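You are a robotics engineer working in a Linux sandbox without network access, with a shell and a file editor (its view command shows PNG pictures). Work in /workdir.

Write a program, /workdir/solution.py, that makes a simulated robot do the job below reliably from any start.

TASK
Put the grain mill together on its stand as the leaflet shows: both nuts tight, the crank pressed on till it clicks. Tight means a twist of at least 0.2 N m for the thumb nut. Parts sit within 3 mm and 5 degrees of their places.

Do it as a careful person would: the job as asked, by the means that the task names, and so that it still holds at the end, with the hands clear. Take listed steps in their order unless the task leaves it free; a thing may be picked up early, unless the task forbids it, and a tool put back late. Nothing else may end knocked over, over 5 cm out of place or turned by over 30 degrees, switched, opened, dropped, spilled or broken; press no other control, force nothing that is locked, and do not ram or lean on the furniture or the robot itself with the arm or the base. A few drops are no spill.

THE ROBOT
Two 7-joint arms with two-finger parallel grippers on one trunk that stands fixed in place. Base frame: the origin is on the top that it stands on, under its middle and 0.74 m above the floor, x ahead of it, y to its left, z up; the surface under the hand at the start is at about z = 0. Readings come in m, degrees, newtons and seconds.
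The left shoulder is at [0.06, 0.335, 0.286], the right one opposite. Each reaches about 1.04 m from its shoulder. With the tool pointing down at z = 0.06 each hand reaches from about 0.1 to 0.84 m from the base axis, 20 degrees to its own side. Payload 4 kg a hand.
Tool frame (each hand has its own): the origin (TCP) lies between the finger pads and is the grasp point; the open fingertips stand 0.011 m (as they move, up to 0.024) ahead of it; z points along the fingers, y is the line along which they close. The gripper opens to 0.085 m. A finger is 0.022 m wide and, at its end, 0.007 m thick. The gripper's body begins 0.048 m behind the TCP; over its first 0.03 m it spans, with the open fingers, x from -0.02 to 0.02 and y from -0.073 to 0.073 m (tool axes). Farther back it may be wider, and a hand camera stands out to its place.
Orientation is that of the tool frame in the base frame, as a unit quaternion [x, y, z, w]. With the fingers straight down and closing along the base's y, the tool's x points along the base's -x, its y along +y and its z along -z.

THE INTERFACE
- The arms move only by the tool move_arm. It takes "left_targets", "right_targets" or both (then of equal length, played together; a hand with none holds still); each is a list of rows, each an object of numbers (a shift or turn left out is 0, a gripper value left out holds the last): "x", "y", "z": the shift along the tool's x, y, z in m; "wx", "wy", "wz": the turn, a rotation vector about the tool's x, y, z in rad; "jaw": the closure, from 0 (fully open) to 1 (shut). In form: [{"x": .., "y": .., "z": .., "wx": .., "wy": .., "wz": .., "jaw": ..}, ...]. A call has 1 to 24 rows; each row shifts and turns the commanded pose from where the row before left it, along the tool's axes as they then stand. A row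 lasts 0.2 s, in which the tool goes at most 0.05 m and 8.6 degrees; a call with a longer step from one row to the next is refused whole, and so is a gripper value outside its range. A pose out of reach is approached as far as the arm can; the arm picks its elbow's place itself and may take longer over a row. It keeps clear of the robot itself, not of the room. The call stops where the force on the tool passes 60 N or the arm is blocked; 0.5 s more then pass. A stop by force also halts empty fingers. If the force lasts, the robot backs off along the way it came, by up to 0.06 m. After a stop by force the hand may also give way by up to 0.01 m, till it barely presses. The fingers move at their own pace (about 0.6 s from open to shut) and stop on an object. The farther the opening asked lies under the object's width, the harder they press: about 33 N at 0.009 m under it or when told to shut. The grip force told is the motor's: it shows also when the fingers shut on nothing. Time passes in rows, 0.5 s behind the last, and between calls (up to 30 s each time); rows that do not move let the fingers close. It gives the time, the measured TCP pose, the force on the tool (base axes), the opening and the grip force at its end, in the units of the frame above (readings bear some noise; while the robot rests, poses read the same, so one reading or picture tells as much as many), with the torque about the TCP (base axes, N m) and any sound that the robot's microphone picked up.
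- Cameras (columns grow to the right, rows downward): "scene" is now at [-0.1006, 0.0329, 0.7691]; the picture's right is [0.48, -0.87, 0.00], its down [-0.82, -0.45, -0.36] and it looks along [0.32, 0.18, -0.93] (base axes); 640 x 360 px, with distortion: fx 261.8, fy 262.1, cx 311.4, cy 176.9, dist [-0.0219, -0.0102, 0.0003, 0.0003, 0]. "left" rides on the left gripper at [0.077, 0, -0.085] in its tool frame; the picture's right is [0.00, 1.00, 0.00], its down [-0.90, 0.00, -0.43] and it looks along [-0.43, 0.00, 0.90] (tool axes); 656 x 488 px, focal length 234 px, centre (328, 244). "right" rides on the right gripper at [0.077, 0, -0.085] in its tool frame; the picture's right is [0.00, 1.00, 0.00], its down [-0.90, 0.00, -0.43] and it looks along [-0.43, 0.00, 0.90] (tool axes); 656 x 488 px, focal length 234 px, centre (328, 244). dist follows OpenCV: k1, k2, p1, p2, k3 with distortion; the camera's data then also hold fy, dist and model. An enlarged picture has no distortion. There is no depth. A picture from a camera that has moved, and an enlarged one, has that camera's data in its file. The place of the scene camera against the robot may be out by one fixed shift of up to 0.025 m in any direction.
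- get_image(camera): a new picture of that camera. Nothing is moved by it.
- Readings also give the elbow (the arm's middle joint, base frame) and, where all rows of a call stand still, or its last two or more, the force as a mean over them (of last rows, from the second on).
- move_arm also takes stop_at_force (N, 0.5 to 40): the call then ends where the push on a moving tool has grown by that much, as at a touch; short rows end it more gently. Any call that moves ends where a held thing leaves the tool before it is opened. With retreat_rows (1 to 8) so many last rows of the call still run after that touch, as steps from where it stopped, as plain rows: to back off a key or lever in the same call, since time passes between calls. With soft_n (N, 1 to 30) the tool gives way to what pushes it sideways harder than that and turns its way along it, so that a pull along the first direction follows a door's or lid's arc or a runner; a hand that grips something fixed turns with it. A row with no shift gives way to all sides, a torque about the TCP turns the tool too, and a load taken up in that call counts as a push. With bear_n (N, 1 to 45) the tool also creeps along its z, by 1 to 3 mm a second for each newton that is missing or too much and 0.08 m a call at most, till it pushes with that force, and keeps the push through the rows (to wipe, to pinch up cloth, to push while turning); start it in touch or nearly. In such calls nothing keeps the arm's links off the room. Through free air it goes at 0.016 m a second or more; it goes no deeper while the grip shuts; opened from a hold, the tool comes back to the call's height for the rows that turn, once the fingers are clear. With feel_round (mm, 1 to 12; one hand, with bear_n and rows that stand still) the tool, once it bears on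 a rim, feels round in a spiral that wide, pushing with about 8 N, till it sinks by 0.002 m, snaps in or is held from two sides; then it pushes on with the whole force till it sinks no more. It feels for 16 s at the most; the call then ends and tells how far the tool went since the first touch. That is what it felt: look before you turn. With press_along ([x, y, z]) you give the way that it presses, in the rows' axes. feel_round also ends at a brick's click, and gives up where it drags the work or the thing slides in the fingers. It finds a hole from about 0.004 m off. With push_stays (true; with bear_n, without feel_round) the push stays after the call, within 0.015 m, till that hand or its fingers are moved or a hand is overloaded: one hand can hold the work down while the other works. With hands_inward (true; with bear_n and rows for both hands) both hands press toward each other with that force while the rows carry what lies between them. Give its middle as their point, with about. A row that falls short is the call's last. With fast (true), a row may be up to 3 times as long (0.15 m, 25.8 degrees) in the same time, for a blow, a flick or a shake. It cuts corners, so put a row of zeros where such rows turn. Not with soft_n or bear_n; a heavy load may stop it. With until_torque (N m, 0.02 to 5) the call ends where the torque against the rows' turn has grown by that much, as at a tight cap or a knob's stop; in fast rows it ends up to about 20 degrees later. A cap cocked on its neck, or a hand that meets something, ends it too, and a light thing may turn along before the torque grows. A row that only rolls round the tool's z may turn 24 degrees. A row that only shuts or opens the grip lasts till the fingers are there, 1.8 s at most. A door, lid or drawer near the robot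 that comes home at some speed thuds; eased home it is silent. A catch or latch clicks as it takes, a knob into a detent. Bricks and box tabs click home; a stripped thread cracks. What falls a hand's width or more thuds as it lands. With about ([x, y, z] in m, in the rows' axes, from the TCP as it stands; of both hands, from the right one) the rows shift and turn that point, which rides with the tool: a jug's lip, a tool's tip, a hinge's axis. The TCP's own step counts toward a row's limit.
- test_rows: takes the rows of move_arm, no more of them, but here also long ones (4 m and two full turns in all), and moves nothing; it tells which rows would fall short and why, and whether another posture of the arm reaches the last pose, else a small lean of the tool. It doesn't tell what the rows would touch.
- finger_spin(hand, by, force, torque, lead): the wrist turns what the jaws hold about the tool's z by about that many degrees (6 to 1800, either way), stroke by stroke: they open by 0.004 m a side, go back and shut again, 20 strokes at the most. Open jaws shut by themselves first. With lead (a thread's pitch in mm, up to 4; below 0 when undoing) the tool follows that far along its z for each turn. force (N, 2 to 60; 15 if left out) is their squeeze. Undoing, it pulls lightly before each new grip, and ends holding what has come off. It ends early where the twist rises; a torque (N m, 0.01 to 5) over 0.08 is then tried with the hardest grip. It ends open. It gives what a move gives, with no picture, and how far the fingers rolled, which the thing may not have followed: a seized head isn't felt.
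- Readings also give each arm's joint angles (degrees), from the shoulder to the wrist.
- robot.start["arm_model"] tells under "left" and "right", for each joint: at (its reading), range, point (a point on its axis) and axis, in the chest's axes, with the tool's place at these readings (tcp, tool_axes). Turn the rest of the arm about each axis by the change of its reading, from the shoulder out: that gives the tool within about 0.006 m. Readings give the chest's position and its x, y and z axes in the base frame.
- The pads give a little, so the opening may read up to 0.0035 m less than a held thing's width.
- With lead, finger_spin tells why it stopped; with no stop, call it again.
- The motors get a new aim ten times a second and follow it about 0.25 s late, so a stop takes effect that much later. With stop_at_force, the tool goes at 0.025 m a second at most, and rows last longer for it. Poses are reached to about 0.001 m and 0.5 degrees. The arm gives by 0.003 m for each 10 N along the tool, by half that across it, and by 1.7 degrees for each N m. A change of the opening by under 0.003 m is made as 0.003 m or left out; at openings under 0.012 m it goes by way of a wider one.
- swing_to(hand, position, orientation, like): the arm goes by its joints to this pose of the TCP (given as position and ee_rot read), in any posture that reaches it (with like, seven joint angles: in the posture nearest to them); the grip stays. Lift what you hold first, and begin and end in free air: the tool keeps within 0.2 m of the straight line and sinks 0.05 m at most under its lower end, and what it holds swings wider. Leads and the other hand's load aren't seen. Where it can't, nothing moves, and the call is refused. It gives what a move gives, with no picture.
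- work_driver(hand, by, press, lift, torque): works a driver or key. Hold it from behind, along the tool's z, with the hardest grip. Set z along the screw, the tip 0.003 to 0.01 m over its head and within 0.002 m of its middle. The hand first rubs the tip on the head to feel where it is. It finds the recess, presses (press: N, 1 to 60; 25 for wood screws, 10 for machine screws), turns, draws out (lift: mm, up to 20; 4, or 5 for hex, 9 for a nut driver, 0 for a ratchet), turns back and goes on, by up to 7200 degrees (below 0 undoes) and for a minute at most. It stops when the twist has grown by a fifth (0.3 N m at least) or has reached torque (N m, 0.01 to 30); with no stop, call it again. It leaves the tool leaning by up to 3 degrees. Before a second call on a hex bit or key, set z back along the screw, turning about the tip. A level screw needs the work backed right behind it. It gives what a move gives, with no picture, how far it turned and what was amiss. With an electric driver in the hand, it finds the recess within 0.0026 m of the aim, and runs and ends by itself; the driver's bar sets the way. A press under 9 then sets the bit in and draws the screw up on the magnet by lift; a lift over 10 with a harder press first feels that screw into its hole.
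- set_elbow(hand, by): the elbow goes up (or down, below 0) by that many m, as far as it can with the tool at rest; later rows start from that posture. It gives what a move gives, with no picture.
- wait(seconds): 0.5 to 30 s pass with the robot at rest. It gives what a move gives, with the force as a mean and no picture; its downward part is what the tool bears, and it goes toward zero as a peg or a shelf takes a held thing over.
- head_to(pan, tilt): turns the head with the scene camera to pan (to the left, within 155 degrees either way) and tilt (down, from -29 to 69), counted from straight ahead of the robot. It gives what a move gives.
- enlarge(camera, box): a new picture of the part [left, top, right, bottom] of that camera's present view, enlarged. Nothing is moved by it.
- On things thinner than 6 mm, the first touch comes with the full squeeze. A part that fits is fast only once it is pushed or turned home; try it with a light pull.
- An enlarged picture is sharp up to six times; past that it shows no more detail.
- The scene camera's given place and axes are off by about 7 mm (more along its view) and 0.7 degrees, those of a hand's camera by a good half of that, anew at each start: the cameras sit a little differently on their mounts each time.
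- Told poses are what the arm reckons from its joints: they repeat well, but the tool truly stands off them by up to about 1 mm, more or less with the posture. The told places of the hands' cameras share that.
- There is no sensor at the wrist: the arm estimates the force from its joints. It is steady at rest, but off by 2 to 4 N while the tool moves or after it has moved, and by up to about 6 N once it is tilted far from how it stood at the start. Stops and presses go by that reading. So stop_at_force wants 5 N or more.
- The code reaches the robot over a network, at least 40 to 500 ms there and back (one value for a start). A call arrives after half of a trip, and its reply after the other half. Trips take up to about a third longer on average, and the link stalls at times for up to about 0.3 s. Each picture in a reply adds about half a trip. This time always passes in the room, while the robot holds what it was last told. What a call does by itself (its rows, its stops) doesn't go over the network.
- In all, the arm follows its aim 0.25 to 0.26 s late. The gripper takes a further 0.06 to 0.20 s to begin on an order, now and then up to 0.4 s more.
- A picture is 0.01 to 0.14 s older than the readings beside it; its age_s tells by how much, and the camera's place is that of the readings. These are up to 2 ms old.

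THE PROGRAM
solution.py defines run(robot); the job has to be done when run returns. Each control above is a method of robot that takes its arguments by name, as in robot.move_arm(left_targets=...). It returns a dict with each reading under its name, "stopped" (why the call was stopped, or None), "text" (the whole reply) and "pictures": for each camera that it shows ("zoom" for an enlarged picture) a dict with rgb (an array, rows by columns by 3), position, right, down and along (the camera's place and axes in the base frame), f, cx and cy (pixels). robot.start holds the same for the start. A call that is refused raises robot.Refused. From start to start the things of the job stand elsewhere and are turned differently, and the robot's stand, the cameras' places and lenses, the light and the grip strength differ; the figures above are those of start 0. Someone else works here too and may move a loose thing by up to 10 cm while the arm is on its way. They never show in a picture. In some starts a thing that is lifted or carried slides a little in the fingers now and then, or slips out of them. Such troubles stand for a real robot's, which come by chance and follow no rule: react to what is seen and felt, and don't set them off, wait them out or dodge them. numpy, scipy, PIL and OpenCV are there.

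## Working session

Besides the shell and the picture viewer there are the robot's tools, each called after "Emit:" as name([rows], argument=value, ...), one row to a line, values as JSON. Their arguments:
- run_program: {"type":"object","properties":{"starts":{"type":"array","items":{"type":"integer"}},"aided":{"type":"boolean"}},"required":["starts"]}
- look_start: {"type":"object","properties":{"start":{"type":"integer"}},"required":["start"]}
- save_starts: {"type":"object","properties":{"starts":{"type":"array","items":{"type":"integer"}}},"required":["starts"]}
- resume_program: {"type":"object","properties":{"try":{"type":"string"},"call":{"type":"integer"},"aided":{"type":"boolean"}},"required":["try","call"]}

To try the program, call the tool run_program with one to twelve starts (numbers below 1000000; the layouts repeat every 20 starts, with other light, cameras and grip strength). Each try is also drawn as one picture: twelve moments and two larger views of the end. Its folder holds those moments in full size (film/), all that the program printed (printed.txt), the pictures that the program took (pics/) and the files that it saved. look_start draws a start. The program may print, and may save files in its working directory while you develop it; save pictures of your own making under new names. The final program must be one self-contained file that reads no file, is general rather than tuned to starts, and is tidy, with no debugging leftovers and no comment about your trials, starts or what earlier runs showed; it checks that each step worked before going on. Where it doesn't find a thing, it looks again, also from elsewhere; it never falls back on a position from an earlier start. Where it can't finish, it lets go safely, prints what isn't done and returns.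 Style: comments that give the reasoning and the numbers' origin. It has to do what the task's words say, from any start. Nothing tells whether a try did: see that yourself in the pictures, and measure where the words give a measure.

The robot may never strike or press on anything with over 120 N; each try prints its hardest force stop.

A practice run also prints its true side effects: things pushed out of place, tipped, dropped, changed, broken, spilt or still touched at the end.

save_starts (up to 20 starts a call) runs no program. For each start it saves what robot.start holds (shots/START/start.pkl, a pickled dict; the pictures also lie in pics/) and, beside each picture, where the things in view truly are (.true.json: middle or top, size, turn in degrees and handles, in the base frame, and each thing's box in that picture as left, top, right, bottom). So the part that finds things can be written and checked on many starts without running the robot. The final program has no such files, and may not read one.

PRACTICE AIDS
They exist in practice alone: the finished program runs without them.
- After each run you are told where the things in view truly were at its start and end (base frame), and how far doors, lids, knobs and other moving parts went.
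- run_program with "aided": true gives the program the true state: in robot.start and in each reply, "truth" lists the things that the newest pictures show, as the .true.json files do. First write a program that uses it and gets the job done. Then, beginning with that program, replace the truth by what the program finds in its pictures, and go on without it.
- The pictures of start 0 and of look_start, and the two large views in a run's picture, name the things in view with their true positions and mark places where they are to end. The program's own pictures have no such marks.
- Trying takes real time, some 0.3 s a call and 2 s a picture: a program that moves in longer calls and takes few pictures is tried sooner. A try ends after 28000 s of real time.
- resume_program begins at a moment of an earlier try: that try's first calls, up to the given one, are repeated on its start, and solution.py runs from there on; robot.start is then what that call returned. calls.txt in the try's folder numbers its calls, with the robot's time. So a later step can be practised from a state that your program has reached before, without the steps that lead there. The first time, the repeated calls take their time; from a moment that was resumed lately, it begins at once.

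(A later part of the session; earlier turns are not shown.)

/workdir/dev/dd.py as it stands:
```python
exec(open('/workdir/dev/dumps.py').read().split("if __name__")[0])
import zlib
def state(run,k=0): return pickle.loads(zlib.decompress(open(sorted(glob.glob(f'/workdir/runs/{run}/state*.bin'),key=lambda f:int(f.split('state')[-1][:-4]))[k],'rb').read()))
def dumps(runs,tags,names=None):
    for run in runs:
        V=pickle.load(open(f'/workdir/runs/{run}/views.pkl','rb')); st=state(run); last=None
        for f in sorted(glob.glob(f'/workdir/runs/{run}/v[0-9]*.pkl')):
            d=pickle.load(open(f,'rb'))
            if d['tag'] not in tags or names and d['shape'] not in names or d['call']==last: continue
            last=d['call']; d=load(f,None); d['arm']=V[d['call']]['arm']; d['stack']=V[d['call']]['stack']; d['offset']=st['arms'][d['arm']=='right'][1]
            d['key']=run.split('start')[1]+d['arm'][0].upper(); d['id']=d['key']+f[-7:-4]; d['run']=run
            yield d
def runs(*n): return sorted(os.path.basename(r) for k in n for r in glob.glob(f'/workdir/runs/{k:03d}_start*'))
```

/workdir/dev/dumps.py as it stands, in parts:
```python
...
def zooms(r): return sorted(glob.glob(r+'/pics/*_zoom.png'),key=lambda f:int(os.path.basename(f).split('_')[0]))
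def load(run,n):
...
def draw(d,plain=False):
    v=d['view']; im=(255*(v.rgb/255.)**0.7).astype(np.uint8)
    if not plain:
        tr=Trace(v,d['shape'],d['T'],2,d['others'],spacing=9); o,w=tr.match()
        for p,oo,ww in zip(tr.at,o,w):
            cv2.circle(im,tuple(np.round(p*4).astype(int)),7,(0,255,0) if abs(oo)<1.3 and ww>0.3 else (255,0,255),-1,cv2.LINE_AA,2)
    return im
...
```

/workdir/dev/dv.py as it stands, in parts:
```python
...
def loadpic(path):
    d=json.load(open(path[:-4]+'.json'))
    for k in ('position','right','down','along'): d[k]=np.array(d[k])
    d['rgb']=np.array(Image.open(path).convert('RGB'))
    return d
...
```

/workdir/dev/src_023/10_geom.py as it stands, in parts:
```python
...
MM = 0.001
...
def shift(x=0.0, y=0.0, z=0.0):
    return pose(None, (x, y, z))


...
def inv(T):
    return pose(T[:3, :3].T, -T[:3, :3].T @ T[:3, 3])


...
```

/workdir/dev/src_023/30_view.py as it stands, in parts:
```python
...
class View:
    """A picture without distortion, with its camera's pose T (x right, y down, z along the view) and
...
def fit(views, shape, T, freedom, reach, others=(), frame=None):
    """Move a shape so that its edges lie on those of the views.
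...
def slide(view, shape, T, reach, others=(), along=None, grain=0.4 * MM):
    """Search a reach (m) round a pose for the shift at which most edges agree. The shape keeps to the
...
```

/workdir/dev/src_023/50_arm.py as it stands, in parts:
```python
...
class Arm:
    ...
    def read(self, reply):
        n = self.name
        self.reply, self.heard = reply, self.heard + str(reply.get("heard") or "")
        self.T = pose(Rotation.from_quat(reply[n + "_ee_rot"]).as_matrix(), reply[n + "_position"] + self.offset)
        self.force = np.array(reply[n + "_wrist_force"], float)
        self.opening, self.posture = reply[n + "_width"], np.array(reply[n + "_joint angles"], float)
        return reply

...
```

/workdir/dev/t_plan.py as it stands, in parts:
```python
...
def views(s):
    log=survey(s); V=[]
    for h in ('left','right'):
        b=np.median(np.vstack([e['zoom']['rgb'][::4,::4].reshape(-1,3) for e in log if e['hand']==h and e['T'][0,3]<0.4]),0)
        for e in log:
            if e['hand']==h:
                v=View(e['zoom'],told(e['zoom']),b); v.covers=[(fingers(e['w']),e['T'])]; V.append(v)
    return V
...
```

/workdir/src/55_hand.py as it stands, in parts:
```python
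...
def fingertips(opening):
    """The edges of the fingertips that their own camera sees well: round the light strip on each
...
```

```bash
cd /workdir; cat dev/recal.py; grep -h "stand \[" runs/02[0-4]_start*/dev.txt | wc -l; for r in runs/02[0-4]_start*; do echo "$(basename $r) $(grep -h 'stand \[' $r/dev.txt | sed 's/.*\[(array//; s/array//g; s/[][(),]/ /g; s/  */ /g')"; done | awk '{printf "%s L %s %s %s | %s %s %s  R %s %s %s | %s %s %s\n",$1,$2,$3,$4,$5,$6,$7,$8,$9,$10,$11,$12,$13}'
```

```text
exec(open('/workdir/dev/dd.py').read())
class R: pass
def recal(run):
    st=state(run); r=R(); r.start=st['start']; L=pickle.load(open(f'/workdir/runs/{run}/views.pkl','rb')); Z=zooms(f'/workdir/runs/{run}')
    arms={n:Arm(r,n) for n in ('left','right')}; S={a:[] for a in arms.values()}; old={n:st['arms'][n=='right'] for n in arms}
    n0=sum(e['stack']==['survey'] for e in L)
    for i,e in enumerate(L[:n0]):
        a=arms[e['arm']]; v=View(loadpic(Z[i]),e['tool']@a.camera,old[e['arm']][2]); v.covers=[(fingers(e['opening']),e['tool'])]; S[a].append(v)
    stand=calibrate(S,st['stand'])
    def view(i):
        e=L[i]; a=arms[e['arm']]; tool=shift(*a.offset-(old[e['arm']][1] if i>=n0 else 0))@e['tool']
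        v=View(loadpic(Z[i]),tool@a.camera,old[e['arm']][2]); v.covers=[(fingers(e['opening']),tool)]; v.tool=tool; v.e=e; return v
    return arms,stand,view,L
if __name__=='__main__':
  for run in runs(*map(int,sys.argv[1:])):
    arms,stand,view,L=recal(run); old=state(run)['arms']
    print(run,(stand[:3,3]/MM).round(1),round(heading(stand[:,0]),2),[((a.offset/MM).round(1),((a.camera-o[0])[:3,3]/MM).round(1)) for a,o in zip(arms.values(),old)])
    pickle.dump(([(a.camera,a.offset) for a in arms.values()],stand),open(f'/tmp/cal_{run}.pkl','wb'))
400
020_start0 L 74.4 -5.3 -77.8 | 0. -0.4 -0.2  R 77.7 0.1 -86.6 | -0. 0.4 0.3
133 L 371 fit sight_stand | -0.1 -0.1 0.  R 0. 0. -0.1 | 0.63 v013 
175 L 434 fit sight_stand | 0.2 -0.2 0.  R 0. 0. -0.1 | 0.76 v022 
205 L 470 fit sight_stand | -0.2 0.2 0.  R 0. 0. -0. | 0.78 v029 
239 L 528 fit sight_stand | 0.4 -0.2 0.  R 0. 0. -0. | 0.72 v037 
274 L 592 fit sight_stand | -0.2 -0.3 0.  R 0. 0. 0.1 | 0.67 v045 
306 L 646 fit sight_stand | -0.1 -0.5 0.  R 0. 0. -0.1 | 0.64 v052 
337 L 686 fit sight_stand | 0. -0.3 0.  R 0. 0. 0. | 0.70 v059 
368 L 737 fit sight_stand | 0.2 0. 0.  R 0. 0. -0.2 | 0.52 v066 
401 L 773 fit sight_stand | 0.3 0.2 0.  R 0. 0. -0. | 0.70 v075 
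448 L 961 fit sight_stand | -0.1 -0.3 0.  R 0. 0. 0. | 0.66 v085 
533 L 1294 fit sight_stand | 0.1 -0. 0.  R 0. 0. -0.1 | 0.69 v101 
573 L 1341 fit sight_stand | 0.1 -0.2 0.  R 0. 0. -0. | 0.73 v109 
647 L 1497 fit sight_stand | 0.6 -0.6 0.  R 0. 0. -0. | 0.64 v121 
020_start1 L 79. -1.2 -84.3 | -0. -0.2 0.5  R 76.6 -0.4 -86.4 | 0. 0.2 0.2
159 L 474 fit sight_stand | -0.2 -0. 0.  R 0. 0. 0.1 | 0.73 v015 
199 L 536 fit sight_stand | 0.1 -0. 0.  R 0. 0. -0. | 0.79 v024 
230 L 576 fit sight_stand | -0.4 0.1 0.  R 0. 0. -0. | 0.73 v031 
263 L 619 fit sight_stand | -0.2 -0.1 0.  R 0. 0. 0. | 0.70 v039 
304 L 686 fit sight_stand | -0.3 -0.1 0.  R 0. 0. 0. | 0.76 v048 
336 L 736 fit sight_stand | -0.3 0.1 0.  R 0. 0. -0. | 0.83 v055 
368 L 786 fit sight_stand | 0.1 0.4 0.  R 0. 0. -0.1 | 0.74 v062 
400 L 833 fit sight_stand | -0.1 -0.2 0.  R 0. 0. -0. | 0.71 v069 
433 L 871 fit sight_stand | -0. 0.4 0.  R 0. 0. -0.1 | 0.64 v078 
480 L 1060 fit sight_stand | -0.1 -0.1 0.  R 0. 0. 0.1 | 0.76 v088 
564 L 1385 fit sight_stand | -0. 0.2 0.  R 0. 0. 0.1 | 0.72 v104 
605 L 1446 fit sight_stand | 0.2 0.1 0.  R 0. 0. 0. | 0.73 v112 
678 L 1602 fit sight_stand | -0.2 0.2 0.  R 0. 0. 0. | 0.72 v124 
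020_start16 L 72.7 1.6 -86.4 | -0. 0. 0.5  R 78.7 1.5 -87.7 | 0. -0. -0.3
132 L 378 fit sight_stand | 0.3 -0. 0.  R 0. 0. 0.1 | 0.74 v013 
173 L 432 fit sight_stand | 0.2 -0.1 0.  R 0. 0. -0.1 | 0.81 v022 
204 L 475 fit sight_stand | 0.6 -0.1 0.  R 0. 0. 0.2 | 0.75 v029 
238 L 539 fit sight_stand | -0.2 -0.2 0.  R 0. 0. 0. | 0.70 v037 
313 L 756 fit sight_stand | -0.1 -0.3 0.  R 0. 0. 0. | 0.79 v049 
344 L 806 fit sight_stand | -0.2 0.2 0.  R 0. 0. -0. | 0.77 v056 
376 L 858 fit sight_stand | 0.3 -0.1 0.  R 0. 0. 0.1 | 0.74 v063 
408 L 910 fit sight_stand | 0.8 0.1 0.  R 0. 0. 0. | 0.81 v070 
442 L 963 fit sight_stand | -0. 0.4 0.  R 0. 0. -0.1 | 0.69 v079 
491 L 1174 fit sight_stand | 0.4 0. 0.  R 0. 0. 0.1 | 0.83 v089 
574 L 1534 fit sight_stand | 0.6 0.8 0.  R 0. 0. -0. | 0.70 v105 
615 L 1595 fit sight_stand | 0.1 0.2 0.  R 0. 0. -0. | 0.81 v113 
715 L 1839 fit sight_stand | 0.3 0.4 0.  R 0. 0. 0. | 0.69 v130 
020_start17 L 73.7 0.6 -80.1 | -0.3 -0. 0.1  R 77.8 -2.6 -77.8 | 0.3 0. -0.1
162 L 506 fit sight_stand | 0.2 -0. 0.  R 0. 0. -0. | 0.73 v015 
203 L 559 fit sight_stand | -0.1 -0.4 0.  R 0. 0. -0. | 0.85 v024 
235 L 607 fit sight_stand | -0.7 0.2 0.  R 0. 0. 0. | 0.75 v031 
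270 L 680 fit sight_stand | -0.1 -0.4 0.  R 0. 0. -0. | 0.69 v039 
304 L 736 fit sight_stand | -0.3 -0.4 0.  R 0. 0. 0. | 0.71 v047 
336 L 792 fit sight_stand | -0.5 -0.1 0.  R 0. 0. -0. | 0.86 v054 
367 L 834 fit sight_stand | -0.3 0. 0.  R 0. 0. 0.1 | 0.78 v061 
399 L 888 fit sight_stand | -0.1 -0.5 0.  R 0. 0. 0. | 0.98 v068 
433 L 944 fit sight_stand | -0.7 0.4 0.  R 0. 0. -0.1 | 0.65 v077 
479 L 1133 fit sight_stand | 0.2 -0.2 0.  R 0. 0. 0.1 | 0.76 v087 
563 L 1469 fit sight_stand | -0.2 0.9 0.  R 0. 0. 0. | 0.72 v103 
603 L 1520 fit sight_stand | -0.2 0.3 0.  R 0. 0. -0. | 0.82 v111 
677 L 1698 fit sight_stand | 0.4 0. 0.  R 0. 0. 0. | 0.69 v123 
020_start18 L 77.4 -3.4 -88.7 | -0. -0.4 0.2  R 75.4 -2.4 -76.5 | 0. 0.4 -0.2
132 L 410 fit sight_stand | 0.1 0. 0.  R 0. 0. -0. | 0.69 v013 
174 L 478 fit sight_stand | -0. -0. 0.  R 0. 0. -0. | 0.71 v022 
205 L 531 fit sight_stand | -0.9 0. 0.  R 0. 0. 0.1 | 0.80 v029 
237 L 584 fit sight_stand | -0.6 0.1 0.  R 0. 0. 0. | 0.69 v037 
271 L 644 fit sight_stand | -0.9 0.5 0.  R 0. 0. 0.1 | 0.90 v045 
305 L 713 fit sight_stand | 0.5 -0.1 0.  R 0. 0. -0.1 | 0.68 v052 
361 L 856 fit sight_stand | 0.3 0.5 0.  R 0. 0. -0. | 0.67 v061 
392 L 898 fit sight_stand | 0.6 0.2 0.  R 0. 0. 0. | 0.71 v068 
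426 L 960 fit sight_stand | 0.3 -0.1 0.  R 0. 0. 0.1 | 0.74 v077 
472 L 1166 fit sight_stand | 0.2 -1.2 0.  R 0. 0. -0. | 0.67 v087 
557 L 1531 fit sight_stand | -0. 0.4 0.  R 0. 0. -0.1 | 0.69 v103 
596 L 1586 fit sight_stand | 0.1 0.5 0.  R 0. 0. 0. | 0.75 v111 
671 L 1800 fit sight_stand | -0. 0.4 0.  R 0. 0. 0. | 0.73 v123 
020_start19 L 78.1 -1.4 -80.5 | -0. 0.1 0.6  R 78.8 3.5 -87.1 | 0. -0.1 0.4
201 L 560 fit sight_stand | 0.2 0.6 0.  R 0. 0. -0.1 | 0.51 v023 
243 L 624 fit sight_stand | -0.4 -0.1 0.  R 0. 0. -0. | 0.70 v032 
274 L 672 fit sight_stand | 0.3 0.1 0.  R 0. 0. 0.1 | 0.69 v039 
332 L 781 fit sight_stand | 0.2 -0.1 0.  R 0. 0. 0. | 0.72 v049 
367 L 854 fit sight_stand | 0.3 -0.1 0.  R 0. 0. -0.1 | 0.54 v057 
400 L 904 fit sight_stand | -0. -0.2 0.  R 0. 0. 0. | 0.59 v064 
431 L 957 fit sight_stand | -0.1 -0.3 0.  R 0. 0. 0. | 0.56 v071 
462 L 1002 fit sight_stand | -0.1 -0.3 0.  R 0. 0. -0.1 | 0.61 v078 
496 L 1053 fit sight_stand | -0.7 -0.1 0.  R 0. 0. -0. | 0.66 v087 
542 L 1250 fit sight_stand | -0.5 -0. 0.  R 0. 0. 0. | 0.72 v097 
626 L 1601 fit sight_stand | -0.1 -0.4 0.  R 0. 0. 0. | 0.66 v113 
666 L 1671 fit sight_stand | 0. -0.1 0.  R 0. 0. 0. | 0.70 v121 
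765 L 1926 fit sight_stand | 0. -0.1 0.  R 0. 0. 0. | 0.60 v138 
020_start3 L 70.3 -0.1 -73.8 | 0.8 0.2 -0.1  R 75.1 -0.8 -85.2 | -0.8 -0.2 0.6
132 L 366 fit sight_stand | -0.2 -0.4 0.  R 0. 0. -0.1 | 0.64 v013 
174 L 420 fit sight_stand | -0.3 0.3 0.  R 0. 0. 0. | 0.71 v022 
206 L 466 fit sight_stand | 1. -0.9 0.  R 0. 0. -0. | 0.74 v029 
246 L 562 fit sight_stand | -1. 0.5 0.  R 0. 0. 0.1 | 0.64 v037 
316 L 759 fit sight_stand | -0.8 -0.2 0.  R 0. 0. 0.2 | 0.59 v048 
347 L 798 fit sight_stand | -0.9 -0.1 0.  R 0. 0. -0. | 0.58 v055 
379 L 853 fit sight_stand | 0.4 -0.3 0.  R 0. 0. -0.1 | 0.76 v062 
410 L 890 fit sight_stand | -0.3 0. 0.  R 0. 0. -0.1 | 0.71 v069 
444 L 942 fit sight_stand | -0.2 0.5 0.  R 0. 0. -0. | 0.64 v078 
490 L 1129 fit sight_stand | 0.2 -0.2 0.  R 0. 0. 0. | 0.71 v088 
576 L 1475 fit sight_stand | 0.1 0.3 0.  R 0. 0. -0.2 | 0.67 v104 
619 L 1540 fit sight_stand | -0.1 0.1 0.  R 0. 0. -0. | 0.67 v112 
704 L 1714 fit sight_stand | -0.5 0.6 0.  R 0. 0. -0. | 0.79 v124 
020_start39 L 78. 1.6 -84.6 | 0.6 -0.2 -0.3  R 73.3 -1.1 -81.4 | -0.6 0.2 0.2
156 L 423 fit sight_stand | 0.1 -0.1 0.  R 0. 0. -0. | 0.64 v018 
198 L 477 fit sight_stand | -0.2 0.1 0.  R 0. 0. -0.1 | 0.72 v027 
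229 L 518 fit sight_stand | 0.4 0. 0.  R 0. 0. -0. | 0.70 v034 
298 L 618 fit sight_stand | 0.7 -0. 0.  R 0. 0. -0.2 | 0.67 v046 
333 L 670 fit sight_stand | 0.3 -0.4 0.  R 0. 0. 0. | 0.57 v054 
366 L 712 fit sight_stand | 0.2 -0.4 0.  R 0. 0. 0. | 0.56 v061 
397 L 757 fit sight_stand | 0.4 -0.4 0.  R 0. 0. -0. | 0.67 v068 
428 L 796 fit sight_stand | 0.5 -0.2 0.  R 0. 0. -0.1 | 0.64 v075 
461 L 838 fit sight_stand | 0. -0.2 0.  R 0. 0. 0. | 0.73 v084 
506 L 1024 fit sight_stand | 0.3 -0.2 0.  R 0. 0. 0. | 0.78 v094 
591 L 1397 fit sight_stand | 0.1 -0.4 0.  R 0. 0. -0. | 0.89 v110 
632 L 1456 fit sight_stand | 0.3 0. 0.  R 0. 0. -0. | 0.77 v118 
731 L 1689 fit sight_stand | 0.6 -0.2 0.  R 0. 0. 0. | 0.68 v135 
020_start4 L 76.1 0. -90. | -0.1 -0.5 0.7  R 77.6 0.5 -82.4 | 0.1 0.5 0.4
160 L 410 fit sight_stand | -0.2 -0.3 0.  R 0. 0. 0. | 0.65 v018 
202 L 470 fit sight_stand | -0.1 0.1 0.  R 0. 0. 0.1 | 0.74 v027 
234 L 514 fit sight_stand | -0.2 -0.2 0.  R 0. 0. 0.1 | 0.66 v034 
267 L 554 fit sight_stand | -0.3 0.2 0.  R 0. 0. 0.1 | 0.64 v042 
304 L 620 fit sight_stand | -0.3 0.2 0.  R 0. 0. 0. | 0.66 v050 
334 L 669 fit sight_stand | -0.3 0.1 0.  R 0. 0. 0. | 0.71 v057 
410 L 796 fit sight_stand | -0. -0.2 0.  R 0. 0. 0. | 0.67 v070 
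441 L 832 fit sight_stand | 0.1 0.2 0.  R 0. 0. 0. | 0.72 v077 
476 L 883 fit sight_stand | -0.3 0.8 0.  R 0. 0. -0.1 | 0.61 v086 
528 L 1110 fit sight_stand | 0.4 -0.2 0.  R 0. 0. -0. | 0.69 v096 
613 L 1456 fit sight_stand | -0.1 0.4 0.  R 0. 0. 0.1 | 0.68 v112 
653 L 1502 fit sight_stand | -0.3 0.1 0.  R 0. 0. -0. | 0.74 v120 
752 L 1734 fit sight_stand | 0.2 0.3 0.  R 0. 0. -0. | 0.61 v137 
020_start7 L 75.2 4.4 -85.8 | -0.3 -0.6 0.8  R 80.4 -3.2 -83.5 | 0.3 0.6 0.6
132 L 421 fit sight_stand | 0.4 -0.4 0.  R 0. 0. -0.1 | 0.67 v013 
174 L 498 fit sight_stand | -0.4 0.1 0.  R 0. 0. 0.1 | 0.76 v022 
206 L 556 fit sight_stand | -0.5 -0.6 0.  R 0. 0. -0. | 0.65 v029 
239 L 610 fit sight_stand | -0.6 -1. 0.  R 0. 0. -0.2 | 0.55 v037 
273 L 670 fit sight_stand | 0.2 -0.8 0.  R 0. 0. -0.1 | 0.66 v045 
329 L 797 fit sight_stand | -0.1 -0.7 0.  R 0. 0. 0. | 0.66 v054 
360 L 853 fit sight_stand | 0.6 -1.1 0.  R 0. 0. 0. | 0.67 v061 
021_start17 L 73.7 0.6 -80.1 | -0.3 -0. 0.1  R 77.8 -2.6 -77.8 | 0.3 0. -0.1
022_start22 L 76.1 -2.7 -88.7 | -0.2 -0.1 0.1  R 76.5 1. -84.3 | 0.2 0.1 -0.1
169 L 479 fit sight_stand | 0.3 0. 0.  R 0. 0. -0.1 | 0.73 v017 
213 L 551 fit sight_stand | -0.4 -0.2 0.  R 0. 0. -0.1 | 0.72 v026 
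245 L 598 fit sight_stand | -0.2 -0.3 0.  R 0. 0. -0.1 | 0.75 v033 
279 L 644 fit sight_stand | -0.2 0.2 0.  R 0. 0. 0. | 0.64 v041 
352 L 820 fit sight_stand | -0.3 0.3 0.  R 0. 0. -0.1 | 0.80 v053 
384 L 864 fit sight_stand | -0.2 0.1 0.  R 0. 0. 0. | 0.84 v060 
417 L 924 fit sight_stand | -0.3 0.2 0.  R 0. 0. 0. | 0.77 v067 
449 L 966 fit sight_stand | -0.5 -0.3 0.  R 0. 0. -0.2 | 0.63 v074 
483 L 1017 fit sight_stand | 0.1 0.1 0.  R 0. 0. -0.1 | 0.71 v083 
530 L 1211 fit sight_stand | 0.2 -0.4 0.  R 0. 0. -0.1 | 0.77 v093 
651 L 1768 fit sight_stand | 0.4 -0.1 0.  R 0. 0. -0.1 | 0.75 v115 
695 L 1836 fit sight_stand | -0.1 0.1 0.  R 0. 0. -0. | 0.82 v123 
772 L 2039 fit sight_stand | 0.2 -0. 0.  R 0. 0. -0. | 0.76 v135 
022_start24 L 76.8 -2.3 -82.1 | 0.1 0.1 0.5  R 75.9 -1. -82.4 | -0.1 -0.1 0.1
158 L 444 fit sight_stand | -0.3 0.1 0.  R 0. 0. -0. | 0.56 v018 
199 L 509 fit sight_stand | -0.1 0. 0.  R 0. 0. -0. | 0.79 v027 
232 L 561 fit sight_stand | -0.3 0.2 0.  R 0. 0. -0. | 0.68 v034 
266 L 608 fit sight_stand | -0.4 0.2 0.  R 0. 0. 0. | 0.59 v042 
303 L 681 fit sight_stand | -0.3 -0.6 0.  R 0. 0. 0. | 0.69 v050 
335 L 736 fit sight_stand | -0.4 0. 0.  R 0. 0. 0. | 0.74 v057 
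367 L 795 fit sight_stand | 0.6 0.4 0.  R 0. 0. 0.1 | 0.67 v064 
399 L 835 fit sight_stand | 0.6 0.3 0.  R 0. 0. 0.1 | 0.71 v071 
433 L 880 fit sight_stand | 0.2 -0.1 0.  R 0. 0. 0. | 0.80 v080 
480 L 1098 fit sight_stand | 0.2 -0.4 0.  R 0. 0. 0. | 0.80 v090 
593 L 1573 fit sight_stand | -0.5 -0.2 0.  R 0. 0. -0. | 0.75 v110 
634 L 1630 fit sight_stand | -0.1 0.4 0.  R 0. 0. -0. | 0.76 v118 
734 L 1875 fit sight_stand | 0. -0.1 0.  R 0. 0. 0. | 0.67 v135 
022_start25 L 75.5 -3.9 -83.5 | -0. 0.4 0.3  R 76.2 -2.2 -87.7 | -0. -0.4 0.2
132 L 374 fit sight_stand | -0.1 0.2 0.  R 0. 0. 0. | 0.62 v013 
173 L 425 fit sight_stand | -0.3 0.7 0.  R 0. 0. 0. | 0.69 v022 
206 L 476 fit sight_stand | 0.3 0.2 0.  R 0. 0. 0. | 0.68 v029 
241 L 548 fit sight_stand | -0.4 -0. 0.  R 0. 0. -0. | 0.61 v037 
276 L 594 fit sight_stand | -0.5 -0.4 0.  R 0. 0. 0.1 | 0.68 v045 
308 L 640 fit sight_stand | 0.4 -0.4 0.  R 0. 0. 0.1 | 0.63 v052 
340 L 677 fit sight_stand | -0.3 0.2 0.  R 0. 0. 0.1 | 0.60 v059 
372 L 731 fit sight_stand | 0.1 0.5 0.  R 0. 0. -0.1 | 0.72 v066 
406 L 783 fit sight_stand | 0.3 -0.1 0.  R 0. 0. 0.1 | 0.66 v075 
453 L 972 fit sight_stand | 0.2 -0.5 0.  R 0. 0. 0.1 | 0.63 v085 
564 L 1488 fit sight_stand | -0.2 0.2 0.  R 0. 0. -0.1 | 0.76 v105 
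607 L 1539 fit sight_stand | -0.2 0.3 0.  R 0. 0. -0. | 0.79 v113 
710 L 1760 fit sight_stand | -0.2 0. 0.  R 0. 0. -0. | 0.75 v130 
022_start26 L 75.8 0.3 -79.4 | -0.6 -0.3 0.2  R 70.9 -0.1 -79.7 | 0.5 0.3 1.
133 L 396 fit sight_stand | -0.1 0.4 0.  R 0. 0. 0. | 0.71 v013 
176 L 467 fit sight_stand | 0.5 0.1 0.  R 0. 0. -0.1 | 0.73 v022 
209 L 517 fit sight_stand | -0.4 -0.3 0.  R 0. 0. 0. | 0.69 v029 
283 L 697 fit sight_stand | 0.8 0.2 0.  R 0. 0. 0.1 | 0.68 v041 
319 L 752 fit sight_stand | 0.5 0.2 0.  R 0. 0. 0. | 0.78 v049 
351 L 808 fit sight_stand | -0.3 0. 0.  R 0. 0. -0. | 0.80 v056 
408 L 897 fit sight_stand | 0.2 0.5 0.  R 0. 0. -0.1 | 0.72 v068 
440 L 936 fit sight_stand | 0.4 0.5 0.  R 0. 0. 0.1 | 0.67 v075 
474 L 989 fit sight_stand | 0.2 -0.1 0.  R 0. 0. 0.1 | 0.70 v084 
520 L 1178 fit sight_stand | 0.3 -0.5 0.  R 0. 0. 0. | 0.65 v094 
629 L 1614 fit sight_stand | 0.1 0.2 0.  R 0. 0. -0.1 | 0.71 v114 
673 L 1672 fit sight_stand | -0. 0. 0.  R 0. 0. 0. | 0.74 v122 
749 L 1833 fit sight_stand | -0.1 0.1 0.  R 0. 0. 0. | 0.73 v134 
022_start27 L 76.8 1.3 -88. | -0.1 0.2 0.2  R 82.6 -4.5 -90.7 | 0.1 -0.2 -0.2
132 L 382 fit sight_stand | -0.1 0.1 0.  R 0. 0. -0. | 0.68 v013 
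175 L 448 fit sight_stand | -0.4 0.4 0.  R 0. 0. 0. | 0.79 v022 
208 L 497 fit sight_stand | -0.5 0.1 0.  R 0. 0. 0.1 | 0.78 v029 
270 L 661 fit sight_stand | -0.3 -0. 0.  R 0. 0. 0. | 0.71 v039 
305 L 711 fit sight_stand | -0.6 0.6 0.  R 0. 0. -0. | 0.67 v047 
337 L 752 fit sight_stand | -0.4 0.4 0.  R 0. 0. -0.1 | 0.70 v054 
395 L 848 fit sight_stand | -0.2 -0.1 0.  R 0. 0. 0.2 | 0.72 v066 
426 L 886 fit sight_stand | -0. 0.4 0.  R 0. 0. 0.1 | 0.65 v073 
461 L 948 fit sight_stand | 0.3 -0. 0.  R 0. 0. 0. | 0.81 v082 
518 L 1188 fit sight_stand | -0.4 -0.2 0.  R 0. 0. -0.1 | 0.76 v092 
637 L 1712 fit sight_stand | 0.1 0.1 0.  R 0. 0. 0. | 0.80 v112 
680 L 1781 fit sight_stand | -0.6 0.4 0.  R 0. 0. -0.1 | 0.83 v120 
784 L 2041 fit sight_stand | 0.3 -0.3 0.  R 0. 0. 0.1 | 0.72 v137 
022_start28 L 75.1 -4. -81.7 | 0.1 0.3 0.  R 75.4 1.8 -80.8 | -0.2 -0.3 0.1
171 L 526 fit sight_stand | 0. -0.5 0.  R 0. 0. -0. | 0.67 v017 
213 L 593 fit sight_stand | -0.3 -0.3 0.  R 0. 0. -0. | 0.79 v026 
245 L 642 fit sight_stand | 0.4 -0.1 0.  R 0. 0. 0. | 0.73 v033 
280 L 715 fit sight_stand | -0.1 -0.2 0.  R 0. 0. -0. | 0.65 v041 
290 L 730 fit sight_stand | -0.2 -0.1 0.  R 0. 0. -0. | 0.65 v044 
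300 L 744 fit sight_stand | -0.4 -0.3 0.  R 0. 0. 0. | 0.62 v047 
357 L 888 fit sight_stand | -0.5 -0.1 0.  R 0. 0. -0. | 0.65 v055 
418 L 1024 fit sight_stand | -1.2 -0.4 0.  R 0. 0. -0. | 0.63 v065 
503 L 1201 fit sight_stand | -1.5 -0.6 0.  R 0. 0. -0. | 0.73 v078 
535 L 1258 fit sight_stand | 0. -0.1 0.  R 0. 0. 0.1 | 0.78 v085 
568 L 1317 fit sight_stand | 0.2 -0.4 0.  R 0. 0. -0.2 | 0.54 v092 
604 L 1382 fit sight_stand | -0.1 0.4 0.  R 0. 0. 0. | 0.71 v101 
649 L 1581 fit sight_stand | -0.2 0.1 0.  R 0. 0. -0. | 0.80 v111 
757 L 1991 fit sight_stand | -0. -0. 0.  R 0. 0. 0. | 0.71 v131 
799 L 2062 fit sight_stand | -0.3 -0.1 0.  R 0. 0. -0. | 0.82 v139 
875 L 2252 fit sight_stand | 0.1 -0.1 0.  R 0. 0. -0. | 0.66 v151 
022_start29 L 78.3 3.1 -86.5 | -0.1 -0.4 0.6  R 75.4 3. -79.4 | 0.1 0.4 0.6
132 L 379 fit sight_stand | -0.1 -0. 0.  R 0. 0. -0. | 0.74 v013 
174 L 447 fit sight_stand | -0.4 0.3 0.  R 0. 0. 0. | 0.71 v022 
206 L 488 fit sight_stand | -0. -0.6 0.  R 0. 0. 0. | 0.76 v029 
241 L 550 fit sight_stand | -0.6 0.1 0.  R 0. 0. -0. | 0.67 v037 
276 L 606 fit sight_stand | -0.5 0.2 0.  R 0. 0. -0.1 | 0.69 v045 
309 L 670 fit sight_stand | -0.1 0.2 0.  R 0. 0. -0. | 0.65 v052 
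341 L 713 fit sight_stand | -0.2 -0.1 0.  R 0. 0. 0.1 | 0.73 v059 
373 L 765 fit sight_stand | -0.3 -0.6 0.  R 0. 0. -0. | 0.73 v066 
408 L 822 fit sight_stand | 0.1 0.3 0.  R 0. 0. -0. | 0.60 v075 
455 L 1025 fit sight_stand | -0.4 -0.6 0.  R 0. 0. -0. | 0.68 v085 
564 L 1432 fit sight_stand | -0.2 0.4 0.  R 0. 0. 0.1 | 0.71 v105 
604 L 1482 fit sight_stand | -0. 0.1 0.  R 0. 0. 0.1 | 0.74 v113 
681 L 1673 fit sight_stand | 0.4 -0. 0.  R 0. 0. -0. | 0.73 v125 
022_start30 L 75.7 -0.1 -84. | 0.1 0. 0.5  R 77.5 -0.2 -89.8 | -0.1 -0. 0.2
178 L 443 fit sight_stand | -0.2 -0. 0.  R 0. 0. -0. | 0.66 v018 
222 L 510 fit sight_stand | -0.4 -0.2 0.  R 0. 0. 0.1 | 0.75 v027 
255 L 555 fit sight_stand | -0.6 0.1 0.  R 0. 0. 0.1 | 0.62 v034 
289 L 616 fit sight_stand | -0.9 -0.1 0.  R 0. 0. 0. | 0.58 v042 
324 L 673 fit sight_stand | -0. -0.4 0.  R 0. 0. 0.1 | 0.60 v050 
355 L 714 fit sight_stand | -0.2 0.1 0.  R 0. 0. 0. | 0.69 v057 
388 L 760 fit sight_stand | -0.3 0.2 0.  R 0. 0. -0. | 0.70 v064 
421 L 809 fit sight_stand | 0.1 0.4 0.  R 0. 0. -0. | 0.81 v071 
455 L 857 fit sight_stand | -0.1 0. 0.  R 0. 0. -0.1 | 0.69 v080 
504 L 1062 fit sight_stand | -0.2 -0.6 0.  R 0. 0. -0. | 0.72 v090 
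613 L 1458 fit sight_stand | -0.3 0. 0.  R 0. 0. 0. | 0.71 v110 
654 L 1507 fit sight_stand | -0.2 -0.3 0.  R 0. 0. 0. | 0.75 v118 
730 L 1663 fit sight_stand | -0.2 -0.2 0.  R 0. 0. 0.1 | 0.64 v130 
022_start31 L 76.7 -2.4 -84.6 | -0.4 -0.1 0.4  R 78.1 4.1 -84.3 | 0.4 0.1 0.2
132 L 373 fit sight_stand | 0. 0.6 0.  R 0. 0. -0. | 0.71 v013 
173 L 423 fit sight_stand | -0.2 0.3 0.  R 0. 0. -0. | 0.69 v022 
206 L 476 fit sight_stand | 0.8 -0.1 0.  R 0. 0. -0.1 | 0.77 v029 
241 L 523 fit sight_stand | 0.1 0.1 0.  R 0. 0. 0. | 0.66 v037 
276 L 580 fit sight_stand | -0. -0.2 0.  R 0. 0. 0.1 | 0.61 v045 
308 L 619 fit sight_stand | -0. -0.1 0.  R 0. 0. -0. | 0.80 v052 
341 L 671 fit sight_stand | 0.3 0.8 0.  R 0. 0. -0. | 0.75 v059 
373 L 708 fit sight_stand | 0.5 0.4 0.  R 0. 0. 0.1 | 0.68 v066 
406 L 747 fit sight_stand | 0. 0.3 0.  R 0. 0. 0. | 0.59 v075 
453 L 946 fit sight_stand | -0.5 -0.2 0.  R 0. 0. 0. | 0.68 v085 
562 L 1344 fit sight_stand | -0.2 0.1 0.  R 0. 0. -0. | 0.70 v105 
603 L 1391 fit sight_stand | -0. 0. 0.  R 0. 0. 0.1 | 0.75 v113 
733 L 1773 fit sight_stand | 0.3 -0.1 0.  R 0. 0. -0. | 0.69 v132 
022_start32 L 78.8 -0.9 -89.4 | 0.4 -0.2 0.1  R 73.4 -1.3 -88.3 | -0.4 0.3 0.3
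178 L 498 fit sight_stand | -0.1 0.1 0.  R 0. 0. 0. | 0.72 v018 
221 L 559 fit sight_stand | -0.2 -0.3 0.  R 0. 0. -0. | 0.80 v027 
253 L 614 fit sight_stand | 0.6 0. 0.  R 0. 0. -0. | 0.72 v034 
286 L 670 fit sight_stand | -0. 0.3 0.  R 0. 0. -0. | 0.67 v042 
322 L 738 fit sight_stand | 0.1 0.1 0.  R 0. 0. 0. | 0.64 v050 
355 L 798 fit sight_stand | -0.4 0.1 0.  R 0. 0. 0. | 0.72 v057 
387 L 852 fit sight_stand | 0.1 0.3 0.  R 0. 0. -0. | 0.77 v064 
419 L 906 fit sight_stand | 0.6 0.4 0.  R 0. 0. 0. | 0.78 v071 
454 L 962 fit sight_stand | -0.1 0.4 0.  R 0. 0. 0. | 0.72 v080 
501 L 1152 fit sight_stand | 0.2 0.1 0.  R 0. 0. 0.1 | 0.71 v090 
611 L 1646 fit sight_stand | -0. 0.2 0.  R 0. 0. -0.1 | 0.86 v110 
652 L 1700 fit sight_stand | 0.3 0.6 0.  R 0. 0. -0. | 0.80 v118 
730 L 1879 fit sight_stand | 0.2 0.6 0.  R 0. 0. 0. | 0.71 v130 
023_start40 L 79. -0.8 -86.6 | 0.1 0.1 0.7  R 75.7 -3. -81.7 | -0.1 -0.1 -0.1
198 L 647 fit sight_stand | -0.3 0.2 0.  R 0. 0. -0. | 0.67 v019 
241 L 731 fit sight_stand | 0. 0.2 0.  R 0. 0. -0.1 | 0.76 v028 
311 L 905 fit sight_stand | -0.2 -0.2 0.  R 0. 0. -0. | 0.74 v039 
346 L 984 fit sight_stand | -0.3 0.3 0.  R 0. 0. -0.1 | 0.67 v047 
464 L 1325 fit sight_stand | -0.5 -0.2 0.  R 0. 0. 0. | 0.81 v064 
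023_start41 L 83.3 0.7 -91.5 | 0.4 -0.1 -0.6  R 75.2 -2.4 -82.9 | -0.4 0.1 0.5
171 L 500 fit sight_stand | 0.5 0.5 0.  R 0. 0. -0. | 0.53 v017 
023_start42 L 73.8 -5.7 -83.9 | -0.3 -0.1 0.9  R 76.9 -1.5 -91.4 | 0.3 0.1 0.3
209 L 595 fit sight_stand | 0.4 -0.2 0.  R 0. 0. -0. | 0.69 v021 
023_start43 L 71.2 1.8 -83.1 | -0.5 0.1 0.5  R 81.2 4.9 -87.9 | 0.5 -0.1 0.1
132 L 386 fit sight_stand | 0.1 -0.3 0.  R 0. 0. -0. | 0.74 v013 
174 L 448 fit sight_stand | 0.1 -0.7 0.  R 0. 0. 0. | 0.83 v022 
205 L 492 fit sight_stand | -0.1 -0.7 0.  R 0. 0. -0.1 | 0.75 v029 
244 L 566 fit sight_stand | -0.6 -0.7 0.  R 0. 0. -0. | 0.66 v037 
320 L 736 fit sight_stand | 0. -0.2 0.  R 0. 0. -0.1 | 0.76 v049 
389 L 866 fit sight_stand | 0.1 -0.7 0.  R 0. 0. 0. | 0.78 v060 
422 L 925 fit sight_stand | 0.3 0.3 0.  R 0. 0. 0.1 | 0.76 v067 
453 L 964 fit sight_stand | 0.3 -0.1 0.  R 0. 0. 0.1 | 0.58 v074 
489 L 1021 fit sight_stand | 0. 0.2 0.  R 0. 0. -0.1 | 0.70 v083 
535 L 1212 fit sight_stand | -0. -0.7 0.  R 0. 0. 0.1 | 0.70 v093 
023_start44 L 78.7 -0.4 -82.6 | 0. 0.1 0.  R 76.7 -0.4 -81.4 | -0. -0.1 0.3
196 L 582 fit sight_stand | -0.3 -0.1 0.  R 0. 0. 0. | 0.61 v022 
023_start45 L 80.5 -2.8 -91.4 | 0.5 0.4 -2.7  R 77.5 -0.3 -78.1 | -0.6 -0.4 -1.2
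132 L 408 fit sight_stand | 1.1 -0.8 0.  R 0. 0. 0. | 0.30 v013 
023_start46 L 75.3 0.5 -83.1 | -0.2 0.1 -0.1  R 75.4 -0.7 -85. | 0.2 -0.1 0.2
213 L 534 fit sight_stand | -0.3 0.4 0.  R 0. 0. 0. | 0.82 v022 
305 L 765 fit sight_stand | 0.1 -0.4 0.  R 0. 0. -0. | 0.66 v035 
336 L 802 fit sight_stand | -0.4 0.1 0.  R 0. 0. -0.1 | 0.71 v042 
372 L 865 fit sight_stand | -0.7 0.2 0.  R 0. 0. -0.1 | 0.71 v050 
408 L 921 fit sight_stand | -0.6 -0.3 0.  R 0. 0. 0. | 0.68 v058 
439 L 972 fit sight_stand | -0.7 0.1 0.  R 0. 0. -0.1 | 0.88 v065 
553 L 1227 fit sight_stand | -0.1 0.6 0.  R 0. 0. -0.1 | 0.81 v081 
584 L 1261 fit sight_stand | 0.1 0.3 0.  R 0. 0. 0.1 | 0.80 v088 
658 L 1406 fit sight_stand | 0.3 0.3 0.  R 0. 0. -0. | 0.63 v101 
754 L 1723 fit sight_stand | -0. -0.5 0.  R 0. 0. 0. | 0.66 v115 
907 L 2222 fit sight_stand | -0.1 0.4 0.  R 0. 0. 0. | 0.69 v139 
948 L 2268 fit sight_stand | -0.1 0.2 0.  R 0. 0. 0. | 0.83 v147 
1022 L 2426 fit sight_stand | 0.1 0. 0.  R 0. 0. 0. | 0.78 v159 
023_start47 L 77.9 -3.9 -87.6 | -0.2 -0. 0.6  R 72.9 3.3 -84.7 | 0.2 0.1 0.3
131 L 394 fit sight_stand | 0.6 -0.4 0.  R 0. 0. -0.1 | 0.70 v013 
174 L 465 fit sight_stand | -0.2 -0.3 0.  R 0. 0. 0. | 0.73 v022 
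206 L 516 fit sight_stand | -0.3 -0.1 0.  R 0. 0. 0. | 0.67 v029 
240 L 566 fit sight_stand | 0. -0.4 0.  R 0. 0. -0. | 0.66 v037 
401 L 1009 fit sight_stand | 0.1 -0. 0.  R 0. 0. -0.1 | 0.74 v059 
479 L 1163 fit sight_stand | 0.1 -0.2 0.  R 0. 0. -0. | 0.69 v070 
575 L 1346 fit sight_stand | -0. -0.2 0.  R 0. 0. 0. | 0.71 v086 
644 L 1461 fit sight_stand | -0.5 -0.1 0.  R 0. 0. 0. | 0.59 v097 
715 L 1649 fit sight_stand | 0.4 -0. 0.  R 0. 0. 0. | 0.66 v110 
761 L 1844 fit sight_stand | 0.5 -0.7 0.  R 0. 0. 0.1 | 0.64 v120 
871 L 2329 fit sight_stand | 0.5 -0.4 0.  R 0. 0. -0. | 0.71 v140 
957 L 2545 fit sight_stand | 0.4 0.2 0.  R 0. 0. -0.1 | 0.69 v152 
1101 L 3016 fit sight_stand | 0.8 0.1 0.  R 0. 0. -0.1 | 0.63 v173 
024_start48 L 74.3 -2.6 -87.9 | 0.4 -0. 0.6  R 72.5 -0.8 -81.7 | -0.4 0. 0.6
359 L 1098 fit sight_stand | -0.3 -0. 0.  R 0. 0. 0.1 | 0.71 v031 
569 L 1791 fit sight_stand | 0.1 1.2 0.  R 0. 0. -0. | 0.78 v048 
024_start49 L 77.4 -0.7 -86.9 | 0.1 -0.2 0.4  R 79. 0.9 -92.4 | -0.1 0.2 0.2
171 L 479 fit sight_stand | -0. -0.1 0.  R 0. 0. 0. | 0.68 v017 
757 L 2350 fit sight_stand | 0.3 0.2 0.  R 0. 0. 0. | 0.74 v058 
788 L 2396 fit sight_stand | -0.5 0.2 0.  R 0. 0. -0. | 0.67 v065 
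824 L 2460 fit sight_stand | -0.3 0.2 0.  R 0. 0. 0. | 0.72 v073 
860 L 2528 fit sight_stand | -0.5 0.3 0.  R 0. 0. 0.1 | 0.67 v081 
998 L 2981 fit sight_stand | -0.4 0.3 0.  R 0. 0. 0. | 0.64 v098 
1032 L 3043 fit sight_stand | -0.1 -0. 0.  R 0. 0. 0.1 | 0.71 v105 
1065 L 3094 fit sight_stand | -0.1 -0. 0.  R 0. 0. 0. | 0.72 v112 
1099 L 3134 fit sight_stand | 0.1 0.2 0.  R 0. 0. -0. | 0.69 v121 
1185 L 3452 fit sight_stand | 0.2 0.2 0.  R 0. 0. -0.1 | 0.57 v135 
1333 L 3928 fit sight_stand | -0. 0.2 0.  R 0. 0. 0. | 0.67 v159 
1467 L 4230 fit sight_stand | -0. -0.1 0.  R 0. 0. 0.1 | 0.74 v176 
1545 L 4416 fit sight_stand | 0.3 0.1 0.  R 0. 0. -0. | 0.67 v188 
024_start50 L 81.5 -1.1 -92.7 | 0. -0.1 -0.4  R 77.1 -4.7 -76.8 | -0.1 0.1 0.1
253 L 731 fit sight_stand | 0.2 -0.1 0.  R 0. 0. -0.1 | 0.67 v026 
354 L 1004 fit sight_stand | -0.4 0.4 0.  R 0. 0. 0. | 0.81 v039 
385 L 1051 fit sight_stand | -0.5 0. 0.  R 0. 0. 0.1 | 0.68 v046 
460 L 1238 fit sight_stand | -0.9 0.7 0.  R 0. 0. -0.1 | 0.51 v058 
495 L 1298 fit sight_stand | -0.4 -0. 0.  R 0. 0. 0.2 | 0.54 v066 
527 L 1352 fit sight_stand | -0.5 0.4 0.  R 0. 0. 0.1 | 0.66 v073 
024_start51 L 76.2 2.8 -78.8 | 0. 0.1 0.4  R 76.2 -0.9 -81.3 | 0. -0.1 0.1
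321 L 937 fit sight_stand | 0.2 -0. 0.  R 0. 0. 0. | 0.68 v027 
538 L 1514 fit sight_stand | 0. -0.4 0.  R 0. 0. 0. | 0.53 v045 
570 L 1573 fit sight_stand | -0.3 -0. 0.  R 0. 0. 0. | 0.76 v052 
604 L 1628 fit sight_stand | -0.5 -0.6 0.  R 0. 0. 0. | 0.64 v060 
675 L 1813 fit sight_stand | -0.4 -0.4 0.  R 0. 0. 0.1 | 0.68 v072 
746 L 1990 fit sight_stand | -0.7 0.1 0.  R 0. 0. 0. | 0.71 v083 
859 L 2296 fit sight_stand | -0.2 -0.1 0.  R 0. 0. 0.1 | 0.71 v099 
892 L 2346 fit sight_stand | 0.7 -0.1 0.  R 0. 0. 0.1 | 0.73 v106 
927 L 2403 fit sight_stand | -0.2 0.2 0.  R 0. 0. -0.1 | 0.62 v115 
974 L 2600 fit sight_stand | 0.3 0. 0.  R 0. 0. 0. | 0.70 v125 
1087 L 3060 fit sight_stand | -0.1 0.5 0.  R 0. 0. -0. | 0.64 v146 
1130 L 3118 fit sight_stand | 0.2 0.7 0.  R 0. 0. -0. | 0.75 v154 
1277 L 3603 fit sight_stand | -0.1 0.2 0.  R 0. 0. -0. | 0.66 v175 
024_start52 L 71. 0.9 -74.9 | -0.3 -0.4 0.4  R 76.2 -1. -92.3 | 0.3 0.4 0.7
133 L 377 fit sight_stand | -0.3 0.2 0.  R 0. 0. 0.1 | 0.64 v013 
276 L 725 fit sight_stand | 0.3 0.2 0.  R 0. 0. -0.1 | 0.81 v031 
307 L 768 fit sight_stand | -0.1 0.1 0.  R 0. 0. -0. | 0.81 v038 
341 L 811 fit sight_stand | -0.4 -0.3 0.  R 0. 0. -0. | 0.71 v046 
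377 L 874 fit sight_stand | 0.4 0. 0.  R 0. 0. -0. | 0.65 v054 
410 L 933 fit sight_stand | -0.4 0.4 0.  R 0. 0. 0. | 0.81 v061 
482 L 1088 fit sight_stand | 0.2 -0.2 0.  R 0. 0. -0.1 | 0.76 v072 
515 L 1140 fit sight_stand | 0.4 0.8 0.  R 0. 0. -0. | 0.77 v079 
550 L 1195 fit sight_stand | -0.1 0. 0.  R 0. 0. 0.1 | 0.70 v088 
597 L 1379 fit sight_stand | 0.1 0.3 0.  R 0. 0. 0.1 | 0.70 v098 
705 L 1796 fit sight_stand | -0.4 -0. 0.  R 0. 0. 0. | 0.79 v118 
745 L 1842 fit sight_stand | 0.4 0.3 0.  R 0. 0. 0.1 | 0.66 v126 
818 L 2026 fit sight_stand | 0.3 -0.1 0.  R 0. 0. -0. | 0.75 v137 
024_start53 L 75.1 -1.4 -87.3 | 0. 0.2 -0.  R 76.9 0.8 -89. | -0.1 -0.2 -0.4
171 L 475 fit sight_stand | 0. -0. 0.  R 0. 0. 0. | 0.69 v017 
024_start54 L 76. -3.6 -78.9 | 0.1 -0.3 0.4  R 73.4 2.4 -81.5 | -0.1 0.3 -0.3
195 L 576 fit sight_stand | 0.1 -0.2 0.  R 0. 0. -0.1 | 0.77 v022 
289 L 759 fit sight_stand | -0.1 0. 0.  R 0. 0. -0.1 | 0.73 v035 
320 L 794 fit sight_stand | 0.1 -0.2 0.  R 0. 0. 0.1 | 0.75 v042 
357 L 868 fit sight_stand | -0.6 0. 0.  R 0. 0. 0.1 | 0.66 v050 
523 L 1379 fit sight_stand | 0. -0.1 0.  R 0. 0. 0. | 0.69 v072 
594 L 1559 fit sight_stand | -0.3 0.1 0.  R 0. 0. -0. | 0.84 v083 
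627 L 1610 fit sight_stand | 0.1 -0.1 0.  R 0. 0. 0.1 | 0.78 v090 
705 L 1720 fit sight_stand | 0.3 0.2 0.  R 0. 0. -0.1 | 0.95 v101 
778 L 1865 fit sight_stand | -0.3 0.4 0.  R 0. 0. -0.1 | 0.70 v114 
825 L 2054 fit sight_stand | -0.1 -0.4 0.  R 0. 0. 0.1 | 0.77 v124 
934 L 2444 fit sight_stand | -0.4 0.4 0.  R 0. 0. -0.1 | 0.73 v144 
1017 L 2633 fit sight_stand | -0.2 0.3 0.  R 0. 0. -0. | 0.77 v156 
024_start55 L 80.1 5.4 -93.1 | 0.2 0. -4.7  R 76.1 5.7 -86. | -0.2 -0. 0.
210 L 595 fit sight_stand | -0. 0.4 0.  R 0. 0. -0.1 | 0.64 v021 
```

```bash
cd /workdir; cat > dev/t_tips.py <<'EOF'
exec(open('/workdir/dev/dd.py').read())
class R: pass
def own(run,name):
    st=state(run); r=R(); r.start=st['start']; L=pickle.load(open(f'/workdir/runs/{run}/views.pkl','rb')); Z=zooms(f'/workdir/runs/{run}')
    a=Arm(r,name); i=next(i for i,e in enumerate(L) if e['arm']==name); e=L[i]
    v=View(loadpic(Z[i]),e['tool']@a.camera,st['arms'][name=='right'][2]); return a,v,e
if __name__=='__main__':
    ims=[]
    for run,name in (('024_start55','left'),('024_start52','right')):
        a,view,e=own(run,name); tool,along,tips=e['tool'],view.T[:3,2],fingertips(e['opening'])
        G=[slide(view,tips,shift(*along*d*MM)@tool,10*MM,along=along) for d in range(-16,17,2)]
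        F=[fit([view],tips,T,(2*MM,2*MM,2*MM,.5,.5,.5),MM) for T,_ in G]
        print(run,e['opening'],' '.join('%d:%.1f/%.2f'%(d,(inv(T)@view.T)[2,3]/MM,s) for d,(T,s) in zip(range(-16,17,2),F)))
        T=max(F,key=lambda f:f[1])[0]
        ims.append(draw(dict(view=view,shape=tips,T=T,others=[])))
    Image.fromarray(np.hstack(ims)).save('/tmp/a.png')
EOF
export OMP_NUM_THREADS=1; python3 dev/t_tips.py
```

```text
024_start55 0.0851 -16:-71.4/0.26 -14:-72.8/0.30 -12:-73.7/0.23 -10:-71.0/0.27 -8:-73.2/0.27 -6:-75.7/0.30 -4:-77.3/0.32 -2:-79.4/0.35 0:-81.8/0.39 2:-83.0/0.52 4:-86.8/0.44 6:-88.5/0.43 8:-89.3/0.59 10:-92.9/0.79 12:-92.9/0.79 14:-92.9/0.79 16:-97.3/0.58
024_start52 0.0852 -16:-73.6/0.21 -14:-75.4/0.30 -12:-72.3/0.38 -10:-74.6/0.41 -8:-76.3/0.45 -6:-78.9/0.48 -4:-80.7/0.53 -2:-83.3/0.57 0:-85.6/0.62 2:-87.7/0.66 4:-92.2/0.88 6:-92.2/0.88 8:-92.2/0.88 10:-96.1/0.64 12:-98.2/0.59 14:-100.5/0.56 16:-102.5/0.52
```

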